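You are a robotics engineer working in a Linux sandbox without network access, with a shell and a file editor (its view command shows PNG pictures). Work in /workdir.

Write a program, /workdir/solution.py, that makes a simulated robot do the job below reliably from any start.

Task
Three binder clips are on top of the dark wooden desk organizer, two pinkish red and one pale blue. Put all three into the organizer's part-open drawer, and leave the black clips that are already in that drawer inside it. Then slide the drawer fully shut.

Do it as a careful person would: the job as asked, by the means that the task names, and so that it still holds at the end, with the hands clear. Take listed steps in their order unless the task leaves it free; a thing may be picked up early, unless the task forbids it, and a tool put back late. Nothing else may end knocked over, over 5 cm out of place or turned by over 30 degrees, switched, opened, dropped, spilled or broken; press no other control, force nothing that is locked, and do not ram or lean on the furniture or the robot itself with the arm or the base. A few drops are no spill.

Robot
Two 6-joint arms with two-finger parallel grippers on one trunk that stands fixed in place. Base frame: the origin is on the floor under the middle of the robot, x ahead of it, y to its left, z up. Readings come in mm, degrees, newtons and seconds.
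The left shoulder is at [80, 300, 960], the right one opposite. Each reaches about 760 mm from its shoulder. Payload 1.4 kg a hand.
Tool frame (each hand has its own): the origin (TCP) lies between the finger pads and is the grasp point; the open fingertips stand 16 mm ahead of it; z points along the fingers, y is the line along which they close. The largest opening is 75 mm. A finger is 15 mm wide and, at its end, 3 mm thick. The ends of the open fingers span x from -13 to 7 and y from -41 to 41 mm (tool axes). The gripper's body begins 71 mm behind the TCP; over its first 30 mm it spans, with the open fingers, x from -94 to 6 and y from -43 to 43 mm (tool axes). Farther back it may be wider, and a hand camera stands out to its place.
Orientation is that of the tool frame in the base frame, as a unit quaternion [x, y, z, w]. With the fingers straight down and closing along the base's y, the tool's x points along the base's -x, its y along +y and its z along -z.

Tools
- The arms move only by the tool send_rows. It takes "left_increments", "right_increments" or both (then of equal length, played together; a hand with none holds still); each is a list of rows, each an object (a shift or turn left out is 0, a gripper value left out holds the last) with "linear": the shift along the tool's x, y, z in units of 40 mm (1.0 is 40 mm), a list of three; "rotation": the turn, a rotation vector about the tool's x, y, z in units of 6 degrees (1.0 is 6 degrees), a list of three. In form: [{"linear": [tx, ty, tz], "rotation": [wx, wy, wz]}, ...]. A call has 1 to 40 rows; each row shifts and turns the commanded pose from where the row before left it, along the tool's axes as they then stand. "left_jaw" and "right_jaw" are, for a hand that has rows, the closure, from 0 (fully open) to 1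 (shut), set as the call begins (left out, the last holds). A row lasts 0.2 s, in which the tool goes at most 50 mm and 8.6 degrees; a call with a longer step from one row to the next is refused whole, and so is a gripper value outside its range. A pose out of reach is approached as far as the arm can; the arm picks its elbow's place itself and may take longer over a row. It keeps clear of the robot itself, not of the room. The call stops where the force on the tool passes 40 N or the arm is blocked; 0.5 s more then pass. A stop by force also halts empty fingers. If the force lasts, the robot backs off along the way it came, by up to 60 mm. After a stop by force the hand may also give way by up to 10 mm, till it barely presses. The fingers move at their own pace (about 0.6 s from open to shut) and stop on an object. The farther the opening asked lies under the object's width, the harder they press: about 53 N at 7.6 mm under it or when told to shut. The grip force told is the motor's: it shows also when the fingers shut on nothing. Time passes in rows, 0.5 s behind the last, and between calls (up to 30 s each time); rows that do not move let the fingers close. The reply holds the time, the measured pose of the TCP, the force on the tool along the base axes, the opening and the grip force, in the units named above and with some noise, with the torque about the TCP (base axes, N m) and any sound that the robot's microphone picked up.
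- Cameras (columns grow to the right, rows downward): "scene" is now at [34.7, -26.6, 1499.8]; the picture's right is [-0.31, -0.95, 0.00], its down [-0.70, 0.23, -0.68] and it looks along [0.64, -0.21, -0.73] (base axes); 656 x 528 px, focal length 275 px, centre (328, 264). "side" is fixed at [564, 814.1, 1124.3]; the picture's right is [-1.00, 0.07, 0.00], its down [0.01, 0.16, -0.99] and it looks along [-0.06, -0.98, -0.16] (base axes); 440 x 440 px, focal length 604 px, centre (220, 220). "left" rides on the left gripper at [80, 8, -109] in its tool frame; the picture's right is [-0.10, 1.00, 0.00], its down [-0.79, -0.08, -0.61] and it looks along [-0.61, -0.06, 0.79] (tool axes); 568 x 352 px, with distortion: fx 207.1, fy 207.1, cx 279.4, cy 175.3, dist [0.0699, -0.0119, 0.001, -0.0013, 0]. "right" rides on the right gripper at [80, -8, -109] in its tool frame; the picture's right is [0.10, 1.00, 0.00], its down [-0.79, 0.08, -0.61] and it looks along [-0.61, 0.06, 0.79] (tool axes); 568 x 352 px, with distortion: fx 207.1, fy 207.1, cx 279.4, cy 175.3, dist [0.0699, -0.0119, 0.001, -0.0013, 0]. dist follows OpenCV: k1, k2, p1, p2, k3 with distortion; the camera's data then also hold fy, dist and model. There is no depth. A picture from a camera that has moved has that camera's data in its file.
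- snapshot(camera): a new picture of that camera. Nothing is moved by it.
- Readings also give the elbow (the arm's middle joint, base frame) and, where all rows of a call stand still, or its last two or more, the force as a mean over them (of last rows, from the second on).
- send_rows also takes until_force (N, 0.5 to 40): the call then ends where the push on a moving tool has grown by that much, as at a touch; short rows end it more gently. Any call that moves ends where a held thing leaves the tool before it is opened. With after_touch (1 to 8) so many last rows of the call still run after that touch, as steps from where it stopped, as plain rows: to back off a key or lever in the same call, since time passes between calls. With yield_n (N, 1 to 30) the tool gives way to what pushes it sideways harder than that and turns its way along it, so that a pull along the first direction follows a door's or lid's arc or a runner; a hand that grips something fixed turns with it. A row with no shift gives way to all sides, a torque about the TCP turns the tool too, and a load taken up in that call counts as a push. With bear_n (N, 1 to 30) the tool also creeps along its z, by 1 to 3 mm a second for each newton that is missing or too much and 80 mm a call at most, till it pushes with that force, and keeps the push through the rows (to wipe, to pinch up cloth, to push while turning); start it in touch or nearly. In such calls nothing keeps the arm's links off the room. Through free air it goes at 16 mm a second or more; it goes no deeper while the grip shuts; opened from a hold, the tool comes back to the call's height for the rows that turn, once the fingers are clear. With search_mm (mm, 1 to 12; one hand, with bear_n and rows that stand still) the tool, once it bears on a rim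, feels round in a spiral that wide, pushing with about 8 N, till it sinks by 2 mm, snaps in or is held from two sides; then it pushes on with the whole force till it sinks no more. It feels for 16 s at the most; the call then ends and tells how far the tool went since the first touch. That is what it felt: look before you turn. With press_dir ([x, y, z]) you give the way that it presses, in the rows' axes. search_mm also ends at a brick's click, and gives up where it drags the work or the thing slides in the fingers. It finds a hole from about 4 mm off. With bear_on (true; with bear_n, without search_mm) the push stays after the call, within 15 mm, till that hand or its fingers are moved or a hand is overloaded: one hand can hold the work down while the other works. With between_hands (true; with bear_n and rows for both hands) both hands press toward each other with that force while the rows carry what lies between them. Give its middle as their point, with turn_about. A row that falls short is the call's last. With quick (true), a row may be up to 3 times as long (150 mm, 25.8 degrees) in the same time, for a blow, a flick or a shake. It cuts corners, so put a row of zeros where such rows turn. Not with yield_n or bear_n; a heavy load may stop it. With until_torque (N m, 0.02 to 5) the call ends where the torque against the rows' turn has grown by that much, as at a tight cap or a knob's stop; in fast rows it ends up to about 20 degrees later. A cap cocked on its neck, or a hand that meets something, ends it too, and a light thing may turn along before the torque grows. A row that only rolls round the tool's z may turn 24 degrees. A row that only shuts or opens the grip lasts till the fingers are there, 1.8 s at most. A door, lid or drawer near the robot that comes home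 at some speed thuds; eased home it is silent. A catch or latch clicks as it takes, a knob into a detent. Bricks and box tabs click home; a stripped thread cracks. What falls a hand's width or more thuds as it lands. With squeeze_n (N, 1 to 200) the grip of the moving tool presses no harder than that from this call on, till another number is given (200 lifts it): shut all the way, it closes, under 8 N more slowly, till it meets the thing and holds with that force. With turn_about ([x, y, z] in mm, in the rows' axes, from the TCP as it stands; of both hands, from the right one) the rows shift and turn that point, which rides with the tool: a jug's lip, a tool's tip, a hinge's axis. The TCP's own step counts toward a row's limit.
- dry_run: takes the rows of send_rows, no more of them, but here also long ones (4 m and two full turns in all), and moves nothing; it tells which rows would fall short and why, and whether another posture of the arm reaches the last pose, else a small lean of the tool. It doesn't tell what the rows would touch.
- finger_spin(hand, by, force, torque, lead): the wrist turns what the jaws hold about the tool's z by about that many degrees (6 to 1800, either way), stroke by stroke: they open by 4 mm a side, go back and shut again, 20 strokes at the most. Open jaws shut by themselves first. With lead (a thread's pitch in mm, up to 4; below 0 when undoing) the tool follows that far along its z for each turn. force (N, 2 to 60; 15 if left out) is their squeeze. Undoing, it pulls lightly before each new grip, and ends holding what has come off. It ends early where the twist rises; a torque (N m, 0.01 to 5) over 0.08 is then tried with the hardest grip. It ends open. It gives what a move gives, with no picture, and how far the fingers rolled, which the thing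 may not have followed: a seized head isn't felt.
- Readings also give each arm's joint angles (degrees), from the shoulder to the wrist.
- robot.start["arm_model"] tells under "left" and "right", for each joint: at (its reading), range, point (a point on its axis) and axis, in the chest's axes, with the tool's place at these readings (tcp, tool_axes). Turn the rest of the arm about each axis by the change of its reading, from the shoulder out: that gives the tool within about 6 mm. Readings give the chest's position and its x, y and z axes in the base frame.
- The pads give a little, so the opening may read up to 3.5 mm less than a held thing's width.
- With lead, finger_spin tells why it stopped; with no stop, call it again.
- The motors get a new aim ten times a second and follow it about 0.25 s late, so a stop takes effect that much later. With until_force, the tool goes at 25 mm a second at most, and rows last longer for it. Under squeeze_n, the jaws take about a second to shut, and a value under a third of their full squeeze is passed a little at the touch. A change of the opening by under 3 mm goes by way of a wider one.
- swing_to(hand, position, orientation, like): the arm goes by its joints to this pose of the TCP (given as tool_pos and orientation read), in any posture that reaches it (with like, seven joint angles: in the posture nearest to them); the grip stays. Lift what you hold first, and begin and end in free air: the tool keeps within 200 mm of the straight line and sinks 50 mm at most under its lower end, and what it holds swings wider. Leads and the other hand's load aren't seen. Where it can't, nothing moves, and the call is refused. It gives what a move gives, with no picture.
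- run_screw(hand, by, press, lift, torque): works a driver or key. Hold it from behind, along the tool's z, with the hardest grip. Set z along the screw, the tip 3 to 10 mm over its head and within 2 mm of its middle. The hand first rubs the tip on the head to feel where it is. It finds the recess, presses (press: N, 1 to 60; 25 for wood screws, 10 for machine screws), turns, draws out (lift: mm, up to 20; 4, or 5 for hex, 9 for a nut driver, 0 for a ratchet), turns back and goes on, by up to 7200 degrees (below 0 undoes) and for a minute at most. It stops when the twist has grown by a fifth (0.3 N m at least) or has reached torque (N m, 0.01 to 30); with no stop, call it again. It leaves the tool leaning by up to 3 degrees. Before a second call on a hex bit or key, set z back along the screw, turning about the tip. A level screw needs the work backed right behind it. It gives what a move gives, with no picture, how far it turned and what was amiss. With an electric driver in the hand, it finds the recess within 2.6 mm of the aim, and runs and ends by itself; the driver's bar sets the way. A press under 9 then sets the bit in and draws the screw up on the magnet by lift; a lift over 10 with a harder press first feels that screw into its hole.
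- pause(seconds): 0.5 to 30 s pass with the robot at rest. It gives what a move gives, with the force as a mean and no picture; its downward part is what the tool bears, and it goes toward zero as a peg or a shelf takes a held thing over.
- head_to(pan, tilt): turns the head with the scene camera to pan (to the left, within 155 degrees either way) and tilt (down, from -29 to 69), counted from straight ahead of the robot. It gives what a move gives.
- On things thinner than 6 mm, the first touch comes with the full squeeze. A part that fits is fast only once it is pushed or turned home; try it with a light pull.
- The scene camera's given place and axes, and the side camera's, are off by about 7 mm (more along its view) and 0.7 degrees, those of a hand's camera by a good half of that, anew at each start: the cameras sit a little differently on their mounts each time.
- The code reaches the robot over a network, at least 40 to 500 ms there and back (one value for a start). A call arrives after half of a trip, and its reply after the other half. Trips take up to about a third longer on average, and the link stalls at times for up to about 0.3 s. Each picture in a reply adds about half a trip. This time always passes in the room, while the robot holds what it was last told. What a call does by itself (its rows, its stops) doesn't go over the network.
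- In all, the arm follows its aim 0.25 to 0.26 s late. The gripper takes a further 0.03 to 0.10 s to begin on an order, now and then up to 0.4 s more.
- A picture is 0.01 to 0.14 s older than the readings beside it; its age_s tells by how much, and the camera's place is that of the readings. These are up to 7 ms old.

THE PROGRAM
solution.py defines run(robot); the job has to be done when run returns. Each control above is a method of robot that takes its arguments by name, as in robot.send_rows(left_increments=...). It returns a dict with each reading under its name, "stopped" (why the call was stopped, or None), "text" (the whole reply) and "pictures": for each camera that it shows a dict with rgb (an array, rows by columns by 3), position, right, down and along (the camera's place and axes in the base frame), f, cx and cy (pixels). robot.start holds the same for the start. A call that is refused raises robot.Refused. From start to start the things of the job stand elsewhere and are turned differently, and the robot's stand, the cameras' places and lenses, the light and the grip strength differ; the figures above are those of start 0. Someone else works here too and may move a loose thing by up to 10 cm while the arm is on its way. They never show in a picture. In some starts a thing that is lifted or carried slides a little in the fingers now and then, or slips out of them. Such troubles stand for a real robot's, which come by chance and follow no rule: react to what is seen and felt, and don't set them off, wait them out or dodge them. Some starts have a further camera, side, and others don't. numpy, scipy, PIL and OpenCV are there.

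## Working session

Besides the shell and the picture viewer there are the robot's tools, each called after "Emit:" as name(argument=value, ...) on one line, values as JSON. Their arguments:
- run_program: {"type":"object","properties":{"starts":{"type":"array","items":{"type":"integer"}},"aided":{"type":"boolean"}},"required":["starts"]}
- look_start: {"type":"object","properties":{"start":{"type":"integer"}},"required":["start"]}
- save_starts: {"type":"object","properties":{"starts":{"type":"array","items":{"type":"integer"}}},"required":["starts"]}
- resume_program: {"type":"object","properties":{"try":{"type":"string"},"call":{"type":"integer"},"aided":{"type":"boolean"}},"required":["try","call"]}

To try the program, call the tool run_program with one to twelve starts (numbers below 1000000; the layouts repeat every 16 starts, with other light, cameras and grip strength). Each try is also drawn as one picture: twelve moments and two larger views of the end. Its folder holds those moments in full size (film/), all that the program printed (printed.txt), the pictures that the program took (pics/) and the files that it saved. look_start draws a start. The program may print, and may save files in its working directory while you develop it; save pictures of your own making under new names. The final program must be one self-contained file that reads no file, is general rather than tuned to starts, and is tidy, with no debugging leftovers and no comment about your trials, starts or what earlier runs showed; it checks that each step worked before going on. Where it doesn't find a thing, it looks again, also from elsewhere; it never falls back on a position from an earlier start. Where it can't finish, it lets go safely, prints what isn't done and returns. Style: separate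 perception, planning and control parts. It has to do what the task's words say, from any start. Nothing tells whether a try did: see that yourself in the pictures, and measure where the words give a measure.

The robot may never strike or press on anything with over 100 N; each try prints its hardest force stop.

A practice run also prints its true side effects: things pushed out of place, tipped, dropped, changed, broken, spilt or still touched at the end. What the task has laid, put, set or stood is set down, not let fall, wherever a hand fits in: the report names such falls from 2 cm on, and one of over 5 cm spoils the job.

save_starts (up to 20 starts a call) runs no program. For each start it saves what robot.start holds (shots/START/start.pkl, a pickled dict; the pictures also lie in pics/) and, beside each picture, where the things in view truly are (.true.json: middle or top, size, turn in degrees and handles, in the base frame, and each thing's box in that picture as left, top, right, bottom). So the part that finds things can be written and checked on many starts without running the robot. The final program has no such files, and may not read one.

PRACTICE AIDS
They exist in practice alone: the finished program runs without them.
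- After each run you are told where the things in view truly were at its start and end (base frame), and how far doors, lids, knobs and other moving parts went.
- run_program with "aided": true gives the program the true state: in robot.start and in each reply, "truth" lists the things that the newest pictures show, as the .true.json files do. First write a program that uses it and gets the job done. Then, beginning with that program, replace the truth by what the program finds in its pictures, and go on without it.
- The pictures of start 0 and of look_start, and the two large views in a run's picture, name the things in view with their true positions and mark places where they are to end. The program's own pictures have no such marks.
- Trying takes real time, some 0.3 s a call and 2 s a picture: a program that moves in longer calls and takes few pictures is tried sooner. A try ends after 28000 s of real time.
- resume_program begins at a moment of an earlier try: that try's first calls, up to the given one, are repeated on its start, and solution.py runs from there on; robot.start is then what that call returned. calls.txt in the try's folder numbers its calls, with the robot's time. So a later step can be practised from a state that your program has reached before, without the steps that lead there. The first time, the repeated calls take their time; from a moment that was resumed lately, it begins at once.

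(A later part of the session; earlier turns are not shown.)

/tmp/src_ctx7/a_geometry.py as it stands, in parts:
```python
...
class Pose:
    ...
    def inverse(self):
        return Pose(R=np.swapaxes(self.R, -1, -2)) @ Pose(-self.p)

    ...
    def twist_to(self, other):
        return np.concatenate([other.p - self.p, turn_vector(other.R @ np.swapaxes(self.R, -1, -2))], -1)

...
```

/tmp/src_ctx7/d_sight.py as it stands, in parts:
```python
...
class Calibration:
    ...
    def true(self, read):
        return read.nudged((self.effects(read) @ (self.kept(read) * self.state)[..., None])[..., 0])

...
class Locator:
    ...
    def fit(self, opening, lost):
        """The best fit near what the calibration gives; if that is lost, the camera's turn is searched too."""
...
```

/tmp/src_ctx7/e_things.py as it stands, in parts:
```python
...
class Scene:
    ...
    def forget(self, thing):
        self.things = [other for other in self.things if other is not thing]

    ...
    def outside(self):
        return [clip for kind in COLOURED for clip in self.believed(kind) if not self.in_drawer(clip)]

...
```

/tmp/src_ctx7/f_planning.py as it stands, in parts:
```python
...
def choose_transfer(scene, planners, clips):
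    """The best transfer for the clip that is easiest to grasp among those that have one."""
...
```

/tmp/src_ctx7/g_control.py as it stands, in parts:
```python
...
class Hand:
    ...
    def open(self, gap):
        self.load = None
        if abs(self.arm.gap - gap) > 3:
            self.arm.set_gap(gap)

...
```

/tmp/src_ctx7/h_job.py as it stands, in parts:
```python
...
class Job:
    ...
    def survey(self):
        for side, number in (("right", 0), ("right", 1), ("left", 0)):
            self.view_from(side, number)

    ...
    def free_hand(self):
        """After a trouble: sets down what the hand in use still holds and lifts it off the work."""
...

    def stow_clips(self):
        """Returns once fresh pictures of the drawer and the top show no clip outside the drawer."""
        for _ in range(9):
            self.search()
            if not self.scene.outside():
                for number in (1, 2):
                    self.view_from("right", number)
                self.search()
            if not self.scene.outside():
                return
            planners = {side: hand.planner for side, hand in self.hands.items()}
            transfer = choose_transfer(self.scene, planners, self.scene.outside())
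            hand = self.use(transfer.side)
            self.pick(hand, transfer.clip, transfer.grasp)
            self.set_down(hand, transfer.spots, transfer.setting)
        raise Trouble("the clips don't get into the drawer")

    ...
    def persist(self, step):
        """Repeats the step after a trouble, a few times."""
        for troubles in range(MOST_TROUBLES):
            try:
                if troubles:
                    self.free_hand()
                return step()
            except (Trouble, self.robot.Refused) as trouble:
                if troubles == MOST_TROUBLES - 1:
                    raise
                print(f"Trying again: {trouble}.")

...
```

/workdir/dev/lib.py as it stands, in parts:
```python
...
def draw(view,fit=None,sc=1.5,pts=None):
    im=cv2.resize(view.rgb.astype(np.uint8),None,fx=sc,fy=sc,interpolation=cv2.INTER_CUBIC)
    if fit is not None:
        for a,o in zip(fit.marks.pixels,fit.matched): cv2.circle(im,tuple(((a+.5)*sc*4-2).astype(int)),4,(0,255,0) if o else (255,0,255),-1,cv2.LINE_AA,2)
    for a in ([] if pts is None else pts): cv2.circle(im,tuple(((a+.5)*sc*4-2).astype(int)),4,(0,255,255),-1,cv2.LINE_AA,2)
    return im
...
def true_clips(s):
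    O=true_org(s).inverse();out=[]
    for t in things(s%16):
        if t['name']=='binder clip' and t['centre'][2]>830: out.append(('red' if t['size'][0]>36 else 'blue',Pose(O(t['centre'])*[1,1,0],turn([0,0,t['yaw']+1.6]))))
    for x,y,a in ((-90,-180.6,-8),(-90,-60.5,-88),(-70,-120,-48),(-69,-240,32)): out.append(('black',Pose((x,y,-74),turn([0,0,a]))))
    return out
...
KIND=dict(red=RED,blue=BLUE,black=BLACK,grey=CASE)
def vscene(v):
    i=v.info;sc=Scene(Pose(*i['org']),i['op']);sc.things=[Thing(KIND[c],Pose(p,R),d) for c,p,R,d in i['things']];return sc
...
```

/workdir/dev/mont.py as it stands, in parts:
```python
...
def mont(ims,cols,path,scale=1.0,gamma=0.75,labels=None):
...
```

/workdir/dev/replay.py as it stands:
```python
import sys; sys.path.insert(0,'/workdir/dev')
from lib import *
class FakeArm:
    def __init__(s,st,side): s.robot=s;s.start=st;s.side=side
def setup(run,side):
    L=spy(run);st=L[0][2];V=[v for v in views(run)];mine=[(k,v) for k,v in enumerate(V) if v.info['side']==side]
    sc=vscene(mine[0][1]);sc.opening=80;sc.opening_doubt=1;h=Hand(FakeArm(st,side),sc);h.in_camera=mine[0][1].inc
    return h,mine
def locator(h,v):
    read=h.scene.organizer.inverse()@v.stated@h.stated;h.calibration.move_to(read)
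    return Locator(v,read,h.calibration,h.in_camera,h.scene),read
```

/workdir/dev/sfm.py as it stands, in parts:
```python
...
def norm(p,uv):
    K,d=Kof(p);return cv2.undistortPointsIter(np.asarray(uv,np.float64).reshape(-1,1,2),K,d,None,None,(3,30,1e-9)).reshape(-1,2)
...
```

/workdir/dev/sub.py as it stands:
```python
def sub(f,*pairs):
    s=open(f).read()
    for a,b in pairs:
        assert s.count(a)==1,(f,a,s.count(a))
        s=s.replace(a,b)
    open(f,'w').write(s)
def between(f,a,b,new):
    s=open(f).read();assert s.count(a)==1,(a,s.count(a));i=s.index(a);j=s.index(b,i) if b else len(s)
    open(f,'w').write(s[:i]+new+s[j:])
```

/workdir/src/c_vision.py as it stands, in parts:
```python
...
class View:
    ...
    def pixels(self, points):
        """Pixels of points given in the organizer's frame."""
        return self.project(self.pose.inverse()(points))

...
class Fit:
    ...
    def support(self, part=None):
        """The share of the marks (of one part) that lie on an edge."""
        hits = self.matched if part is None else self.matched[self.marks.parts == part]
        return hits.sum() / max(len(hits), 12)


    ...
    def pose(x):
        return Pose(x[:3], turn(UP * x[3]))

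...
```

View /workdir/v/a.png

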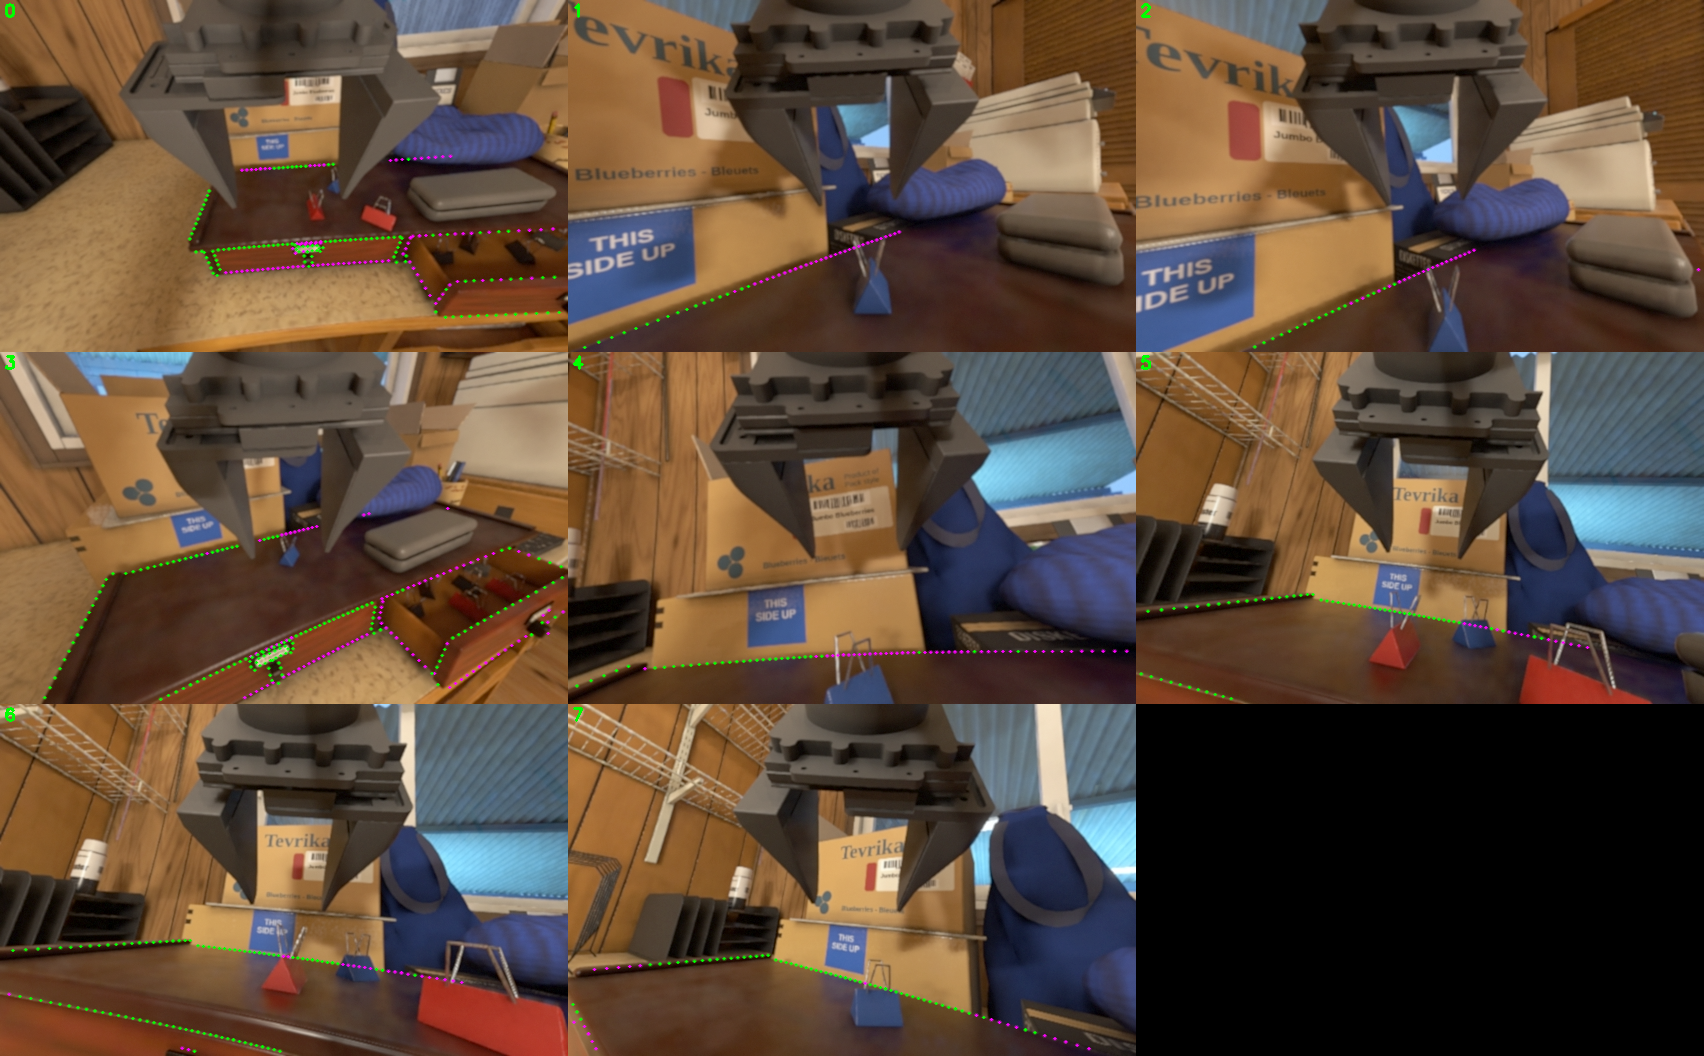

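```bash
cd /workdir; export OMP_NUM_THREADS=1 OPENBLAS_NUM_THREADS=1; time python3 dev/topev.py new 016 017 018
```

```text
Still running in the background as job /tmp/bash_jobs.1000/8248f7988682 (pid 8189).
```

```bash
cd /workdir; cat runs/018_start231/trace.txt | cut -c1-200 | grep -v '^     |' | sed -n 1,200p | grep -n -B22 -A40 STOPPED
```

```text
20-  GRIP gap 17.4 [-51.7  88.2  32.8] h32 t45
21-  setting [-120.9 -227.   -33.8] h0 t35 clear 10.0 fall 3.0
22-   go 28 [-132.6 -228.    41.6] h-0 t35 err [-0.5 -1.   0.4] gap 17.4
23-V5 right [-128.1 -223.4   39.6] h1 t35 sup 0.70/204 op 81.0 corr [ 4.5  4.6 -2. ] load [-0.1 -0.3 -0.2]
24-  setting [-120.6 -219.8  -34.3] h0 t35 clear 9.9 fall 3.0
25-   go 9 [-126.5 -219.8   -4.5] h1 t35 err [-1.3  0.1 -0.3] gap 17.4
26-V6 right [-125.7 -220.7   -4.6] h1 t34 sup 0.77/305 op 81.1 corr [ 0.7 -1.  -0. ] 
27-   go 8 [-120.9 -219.6  -33.6] h-0 t35 err [-0.3  0.2  0.7] gap 17.4
28-  open 29 -> 29.5 [-121.  -220.7  -33.2] h-0 t35
29-   go 12 [-149.1 -220.2   54.6] h0 t35 err [-1.2  0.4 -2.3] gap 29.5
30-V7 right [-149.5 -220.    53.4] h0 t35 sup 0.78/240 op 80.9 corr [-0.4  0.2 -1.2] 
31-SCENE gre[ -47 -107    0] y96 d5.0, red[ 34 138   0] y109 d2.5, blu[-80 233   0] y107 d2.1, bla[ -71 -241  -74] y32 d2.6, bla[ -71 -120  -74] y130 d2.1, bla[-91 -57 -74] y89 d3.1, bla[ -92 -179  -74] 
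32-PLAN right blu[-80 233   0] y107 d2.1 (0, 16.0, 34, 10, 0.8) [-89.3 228.6  36. ] h22 t63 3.3 -> [-117.3 -136.   -30.4] h0 t45 5.3 13s
33-  open 60 -> 60.5 [-148.6 -220.6   54.6] h0 t35
34-   go 26 [-88.5 228.   83.3] h22 t63 err [ 0.9 -0.7  2.4] gap 60.5
35-V8 right [-88.  225.2  81.6] h22 t63 sup 0.84/90 op 80.9 corr [ 0.5 -2.8 -1.7] 
36-  open 60 -> 60.5 [-88.  225.2  81.6] h22 t63
37-   go 7 [-92.1 227.3  57.5] h22 t62 err [-2.   0.2 -1. ] gap 60.5
38-V9 right [-91.6 227.2  58.5] h23 t62 sup 0.78/129 op 80.9 corr [ 0.5 -0.1  1. ] 
39-  close_in shift [3.4 1.8 0.7]
40-   go 7 [-87.8 225.7  29.2] h22 t62 err [-1.1 -3.3 -7.5] gap 60.5
41-   go 7 [-87.1 231.2  36.8] h23 t63 err [-0.4  2.2  0.1] gap 60.5
42:STOPPED stopped in row 1 (right hand): the held thing left the tool; the commanded pose is now the measured one
43-  TROUBLE in grip the right arm was stopped: stopped in row 1 (right hand): the held thing left the tool; the commanded pose is now the measured one
44-  TROUBLE in stow_clips the right arm was stopped: stopped in row 1 (right hand): the held thing left the tool; the commanded pose is now the measured one
45-  open 30 -> 30.0 [-87.5 229.5  32.5] h22 t63
46-   go 9 [-85.6 228.   88.4] h22 t63 err [ 2.  -1.6 -4.1] gap 30.0
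47-V10 right [-88.1 229.8  85.7] h22 t63 sup 0.87/84 op 80.9 corr [-2.6  1.9 -2.8] 
48-  freed
49-SCENE gre[ -47 -107    0] y96 d5.0, red[ 27 135   0] y78 d4.4, bla[ -71 -241  -74] y32 d2.6, bla[ -71 -120  -74] y130 d2.1, bla[-91 -57 -74] y89 d3.1, bla[ -92 -179  -74] y-6 d2.3, red[-119 -220  -74]
50-PLAN left blu[-83 232   0] y114 d2.0 (0, 16.0, 34, 10, 0.8) [-90.7 228.9  40.5] h24 t35 0.8 -> [-72.5  70.4  42.8] h-54 t50 6.5 15s
51-   go 30 [-371.7 -331.   170.5] h-4 t8 err [-2.7  1.1  1.6] gap 30.0
52-  open 60 -> 60.1 [-375.3  495.   181.4] h27 t10
53-   go 22 [-86.8 229.8 100.7] h24 t35 err [3.9 0.9 0.2] gap 60.1
54-V11 left [-83.8 226.3  99.7] h24 t35 sup 0.90/97 op 80.9 corr [ 2.9 -3.5 -0.9] 
55-  open 60 -> 60.1 [-83.8 226.3  99.7] h24 t35
56-   go 8 [-89.3 232.5  57.7] h25 t35 err [ 0.1  2.8 -5.3] gap 60.1
57-V12 left [-89.  228.7  57.2] h25 t35 sup 0.92/193 op 80.9 corr [ 0.2 -3.8 -0.5] 
58-  TROUBLE in close_in a clip is no longer where it was seen
59-  TROUBLE in stow_clips a clip is no longer where it was seen
60-  open 60 -> 60.1 [-89.  228.7  57.2] h25 t35
61-   go 9 [-88.  228.3 114.9] h25 t35 err [ 1.  -0.4 -2.2] gap 60.1
62-V13 left [-88.3 228.4 115.8] h25 t35 sup 0.90/86 op 80.9 corr [-0.2  0.1  0.9] 
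63-  freed
64-SCENE gre[ -47 -107    0] y96 d5.0, red[ 34 135   0] y106 d2.1, bla[ -71 -241  -74] y32 d2.6, bla[ -71 -120  -74] y130 d2.1, bla[-91 -57 -74] y89 d3.1, bla[ -92 -179  -74] y-6 d2.3, red[-119 -220  -74
65-PLAN left blu[-23 191   0] y112 d1.9 (0, 16.0, 34, 10, 0.8) [-32.2 186.9  37.3] h22 t55 2.0 -> [-69.5  68.8  40.3] h-63 t55 7.1 10s
66-  open 60 -> 60.1 [-88.3 228.4 115.8] h25 t35
67-   go 11 [-31.9 189.3  80.6] h23 t54 err [ 0.4  2.3 -1.7] gap 60.1
68-V14 left [-31.7 189.1  78.9] h23 t54 sup 0.84/74 op 80.9 corr [ 0.2 -0.1 -1.7] 
69-  open 60 -> 60.1 [-31.7 189.1  78.9] h23 t54
70-   go 7 [-33.3 186.2  60. ] h24 t55 err [ 0.6 -0.2  0.2] gap 60.1
71-V15 left [-32.5 185.1  59.8] h24 t55 sup 0.81/78 op 80.9 corr [ 0.8 -1.1 -0.1] 
72-  close_in shift [ 2.9  0.1 -1. ]
73-   go 7 [-30.6 187.7  36.2] h24 t55 err [ 0.4  1.3 -0.1] gap 60.1
74-  GRIP gap 11.8 [-30.4 188.4  35.3] h24 t55
75-  setting [-69.   67.8  39.4] h-63 t55 clear 14.0 fall 3.0
76-   go 32 [-67.1  69.2 109.2] h-63 t55 err [ 1.9  1.4 -5.2] gap 11.8
77-V16 left [-67.   69.4 107.4] h-64 t54 sup 0.51/78 op 81.0 corr [ 0.1  0.2 -1.7] load [-0.9 -0.3 -0.8]
78-  setting [-68.8  68.1  38.6] h-63 t55 clear 14.0 fall 3.0
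79-   go 8 [-68.3  68.6  67.9] h-63 t55 err [ 0.5  0.6 -0.7] gap 11.8
80-V17 left [-67.6  68.8  66. ] h-63 t55 sup 0.45/107 op 81.2 corr [ 0.8  0.1 -1.9] 
81-   go 7 [-69.2  68.5  36.4] h-63 t55 err [-0.4  0.4 -2.2] gap 11.8
82-  open 24 -> 24.1 [-68.3  70.1  36.6] h-63 t55
```

```bash
cd /workdir; python3 - <<'E'
import pickle,numpy as np
L=pickle.load(open('runs/018_start231/spy.pkl','rb'))
L=[e for e in L if e[0]=='send_rows']
for i,(name,kw,rep) in enumerate(L):
    if rep['stopped']:
        for n,k,r in L[i-3:i+2]:
            print({a:(len(b) if isinstance(b,list) else b) for a,b in k.items()},r['stopped'],r['time_s'],r['right_tool_pos'],r['right_force'],r['right_finger_gap'],r['right_grasp_force'])
        print(rep['text'][:300])
E
sed -n 38,44p runs/018_start231/trace.txt | cut -c1-100; grep -c "held thing" runs/*/trace.txt | grep -v ':0'
```

```text
{'right_increments': 7} None 188.2 [565.6, 163.9, 887.3] [-2.7, -3.6, 0.1] 60.5 0.0
{'right_increments': 7} None 190.2 [566.2, 169.2, 895.1] [0.6, 1.3, -1.5] 60.5 0.1
{'right_increments': 1} None 191.1 [566.6, 169.1, 894.5] [4.7, 4.4, -0.9] 60.5 0.1
{'right_increments': 8, 'right_jaw': 1.0, 'squeeze_n': 28.0} stopped in row 1 (right hand): the held thing left the tool; the commanded pose is now the measured one 193.8 [565.8, 167.7, 890.6] [-3.3, -4.6, -0.1] 12.4 19.7
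{'right_increments': 1} None 194.6 [566.1, 167.2, 891.0] [1.3, 0.1, 0.0] 12.0 22.0
time_s: 193.8
left_tool_pos: [297.5, 419.9, 1019.6]
left_orientation: [-0.174, 0.981, 0.014, 0.085]
left_force: [-0.3, 0.2, -0.8]
left_mean force: [1.07, 0.15, 0.21]
left_moment: [0.01, 0.0, 0.03]
left_finger_gap: 74.9
left_grasp_force: 0.2
left_joint angles: [-26.5, -0.2, 0.0, 94.8, 75.6, 88.8, -6.
SCENE gre[ -47 -107    0] y96 d5.0, red[ 34 138   0] y109 d2.5, blu[-80 233   0] y107 d2.1, bla[ -71
PLAN right blu[-80 233   0] y107 d2.1 (0, 16.0, 34, 10, 0.8) [-89.3 228.6  36. ] h22 t63 3.3 -> [-11
  open 60 -> 60.5 [-148.6 -220.6   54.6] h0 t35
   go 26 [-88.5 228.   83.3] h22 t63 err [ 0.9 -0.7  2.4] gap 60.5
V8 right [-88.  225.2  81.6] h22 t63 sup 0.84/90 op 80.9 corr [ 0.5 -2.8 -1.7] 
     | red[ 20 136   0] y120 d4.2, blu[-81 231   0] y112 d2.3
  open 60 -> 60.5 [-88.  225.2  81.6] h22 t63
runs/012_start40/trace.txt:3
runs/015_start128/trace.txt:1
runs/015_start130/trace.txt:1
runs/015_start134/trace.txt:1
runs/015_start135/trace.txt:1
runs/015_start138/trace.txt:1
runs/015_start140/trace.txt:1
runs/015_start142/trace.txt:1
runs/015_start143/trace.txt:1
runs/016_start207/trace.txt:3
runs/018_start231/trace.txt:3
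```

```bash
cd /workdir; cat /tmp/bash_jobs.1000/8248f7988682/stdout; python3 - <<'E'
import pickle,numpy as np,glob
np.set_printoptions(precision=1,suppress=True,linewidth=200)
for pat in ('016','018'):
  G=[];O=[]
  for f in sorted(glob.glob(f'runs/{pat}*/spy.pkl')):
    L=[e for e in pickle.load(open(f,'rb')) if e[0]=='send_rows' and isinstance(e[2],dict)]
    for i,(n,k,r) in enumerate(L):
        s='left' if 'left_increments' in k else 'right'
        if s+'_jaw' in k and i>3:
            b=L[i-(2 if pat=='018' else 1)][2];d=np.array(r[s+'_tool_pos'])-b[s+'_tool_pos']
            if 'squeeze_n' in k: G.append(np.r_[d,np.linalg.norm((np.array(r[s+'_tool_pos'])-[80,300*(1 if s=='left' else -1),960])[:2])])
            elif b[s+'_grasp_force']>10 and b[s+'_finger_gap']>5: O.append(d)
  G=np.array(G);O=np.array(O);print(pat,len(G),'grip mean',G.mean(0),'sd',G.std(0),'z',np.sort(G[:,2]));print('  open',O.mean(0),O.std(0),O[:,2].min())
E
```

```text
l 128 mean [-0.88 -0.54] rms [3.01 2.46] p90 [4.43 4.76] max [13.45  6.88] sup 0.67 min 0.34
r 86 mean [-1.28  2.49] rms [5.5  4.22] p90 [11.38  5.56] max [20.57 21.13] sup 0.77 min 0.58
worst 212:6r[12 21] 232:3r[-21  11] 212:5r[19  7] 205:9r[-16   4] 212:7r[ 7 13] 237:9r[-14   6] 240:4r[-13   7] 231:25l[-13   5] 238:3r[-13   5] 206:3r[-13   4] 205:3r[-13   3] 215:14l[-12   1] 222:3r[-9  5] 206:4r[-10   3] 205:14l[-9  6] 202:13l[-8 -7] 218:13l[-9 -5] 232:4r[-9  5] 240:17l[-7 -6] 207:14l[ 8 -4] 202:25l[-8 -1] 207:15l[ 7 -4] 200:9r[-6  4] 217:18l[ 5 -6]
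016 43 grip mean [  0.2   0.2  -1.7 622.5] sd [ 0.9  0.7  2.6 40.4] z [-6.  -5.7 -5.3 -5.3 -4.9 -4.3 -4.3 -4.  -3.7 -3.6 -3.5 -3.5 -3.5 -3.5 -3.3 -3.3 -2.8 -2.7 -2.3 -2.1 -1.7 -1.6 -1.6 -1.6 -1.4 -1.3 -1.2 -1.2 -1.1 -0.9 -0.7 -0.4 -0.2  0.2  0.3  0.8  1.1  1.2  1.5
  1.6  3.2  4.8  5.6]
  open [ 0.3 -0.1 -0.1] [0.9 0.8 1.6] -6.7000000000000455
018 41 grip mean [ -0.1  -0.   -0.3 618.9] sd [ 0.7  0.6  1.8 40.7] z [-5.3 -4.5 -3.9 -2.3 -2.2 -1.9 -1.6 -1.6 -1.5 -1.5 -1.1 -1.1 -1.  -0.9 -0.5 -0.5 -0.5 -0.2 -0.2 -0.1 -0.1  0.   0.1  0.2  0.2  0.2  0.4  0.5  0.5  0.5  0.6  0.7  0.7  0.7  0.8  1.1  1.4  1.5  1.8
  2.2  4.9]
  open [-0.3  0.1  0.1] [0.5 0.7 0.9] -2.6000000000000227
```

```bash
cd /workdir; cat > /tmp/d.py <<'E'
import sys; sys.path.insert(0,'/workdir/dev')
from replay import *
ims=[];labs=[]
for run,side,ks in (('018_start232','right',(3,4)),('018_start238','right',(3,)),('016_start206','right',(3,)),('016_start205','right',(3,)),('018_start237','right',(9,))):
  h,M=setup(run,side);T0=true_clips(int(run[9:]))
  for k,v in M:
    if k>max(ks): break
    h.scene.things=vscene(v).things
    loc,read=locator(h,v);f=loc.fit(80.7,k<3 and not h.located);h.located=True
    p0=h.calibration.true(read)
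    if f.support()>.3: h.calibration.state,h.calibration.cov=f.x[:-1],f.cov[:-1,:-1]
    T=h.calibration.true(read);v.pose=T@h.in_camera.inverse()
    if k in ks:
        print(run,k,side,'sup %.2f/%d'%(f.support(),len(f.marks)),'corr',p0.twist_to(T),T.p,'cam',v.pose.p)
        pts=np.vstack([v.pixels(P(KIND[c].corners)) for c,P in T0 if c!='black' and v.pose.inverse()(P.p)[2]>20])
        ims.append(draw(v,f,1.5,pts)[::-1,::-1][230:]);labs.append('%s:%d'%(run[9:],k))
mont(ims,2,'/workdir/v/a.png',labels=labs)
E
python3 /tmp/d.py
```

```text
018_start232 3 right sup 0.80/87 corr [ -0.39   0.74 -10.39  -0.25   0.56   0.87] [-44.42 183.15  70.68] cam [-150.18  100.68   54.24]
018_start232 4 right sup 0.74/94 corr [-0.78  2.08  0.63  0.21  0.19  0.18] [-42.92 190.69  59.54] cam [-149.43  109.56   41.41]
018_start238 3 right sup 0.79/66 corr [ 1.51 -2.66 -2.36 -1.02 -0.1   0.31] [-64.45  38.78  79.22] cam [-198.53   12.44   52.11]
016_start206 3 right sup 0.63/112 corr [ 2.61 -6.6  -4.63 -1.13 -0.34  0.21] [-67.69  30.97  77.26] cam [-204.13   -8.38   56.72]
016_start205 3 right sup 0.87/101 corr [ 2.13 -0.14 -9.14 -0.28  0.23  0.32] [-70.39 124.89  84.63] cam [-173.8    40.42   91.05]
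018_start237 9 right sup 0.72/64 corr [-0.43  0.87 -0.24  0.02  0.06  0.06] [-6.11 78.58 55.02] cam [-132.76   52.86   37.84]
```

View /workdir/v/a.png

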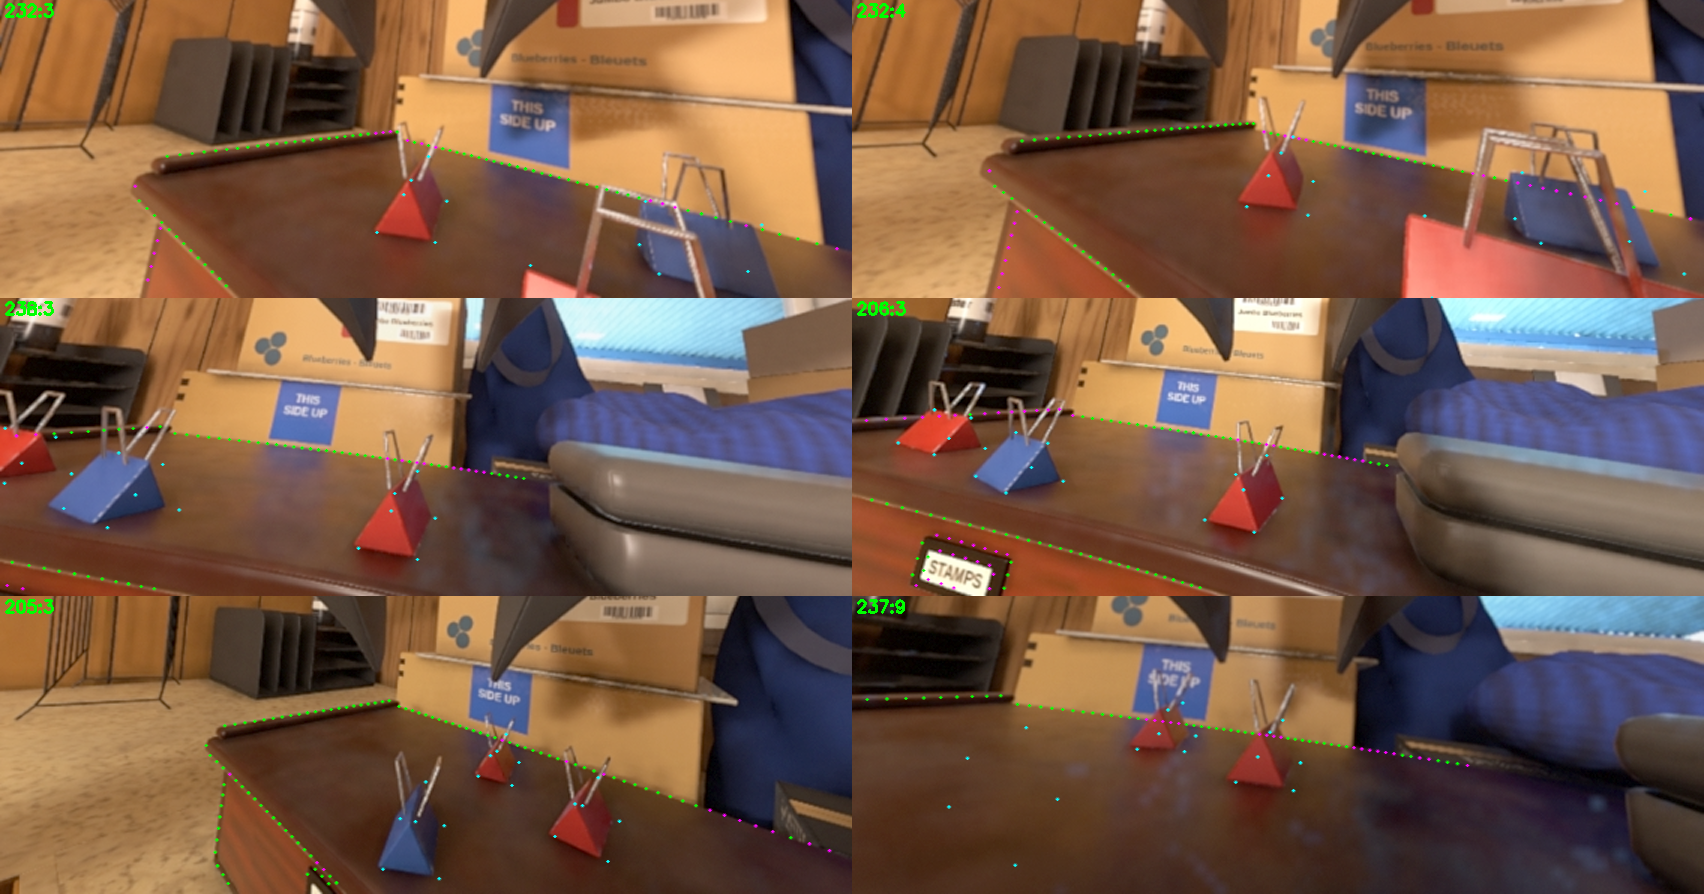

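```bash
cd /workdir; python3 - <<'E'
exec(open('dev/sub.py').read())
sub('src/h_job.py',
('''    def stow_clips(self):
''','''    def next_transfer(self):
        """The best transfer. Where there is none, the clips may have been misread and are looked for anew."""
        planners = {side: hand.planner for side, hand in self.hands.items()}
        try:
            return choose_transfer(self.scene, planners, self.scene.outside())
        except Trouble:
            for clip in self.scene.outside():
                self.scene.forget(clip)
            raise

    def stow_clips(self):
'''),
('''            planners = {side: hand.planner for side, hand in self.hands.items()}
            transfer = choose_transfer(self.scene, planners, self.scene.outside())
''','''            transfer = self.next_transfer()
'''),
('''        """Repeats the step after a trouble, a few times."""
''','''        """Repeats the step after a trouble, a few times, and surveys the scene anew if troubles go on."""
'''),
('''                    self.free_hand()
                return step()
''','''                    self.free_hand()
                if troubles in (3, 6):
                    self.survey()
                return step()
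'''))
E
sh mk.sh; awk 'length>120' src/*.py
```

```text
(no output)
```

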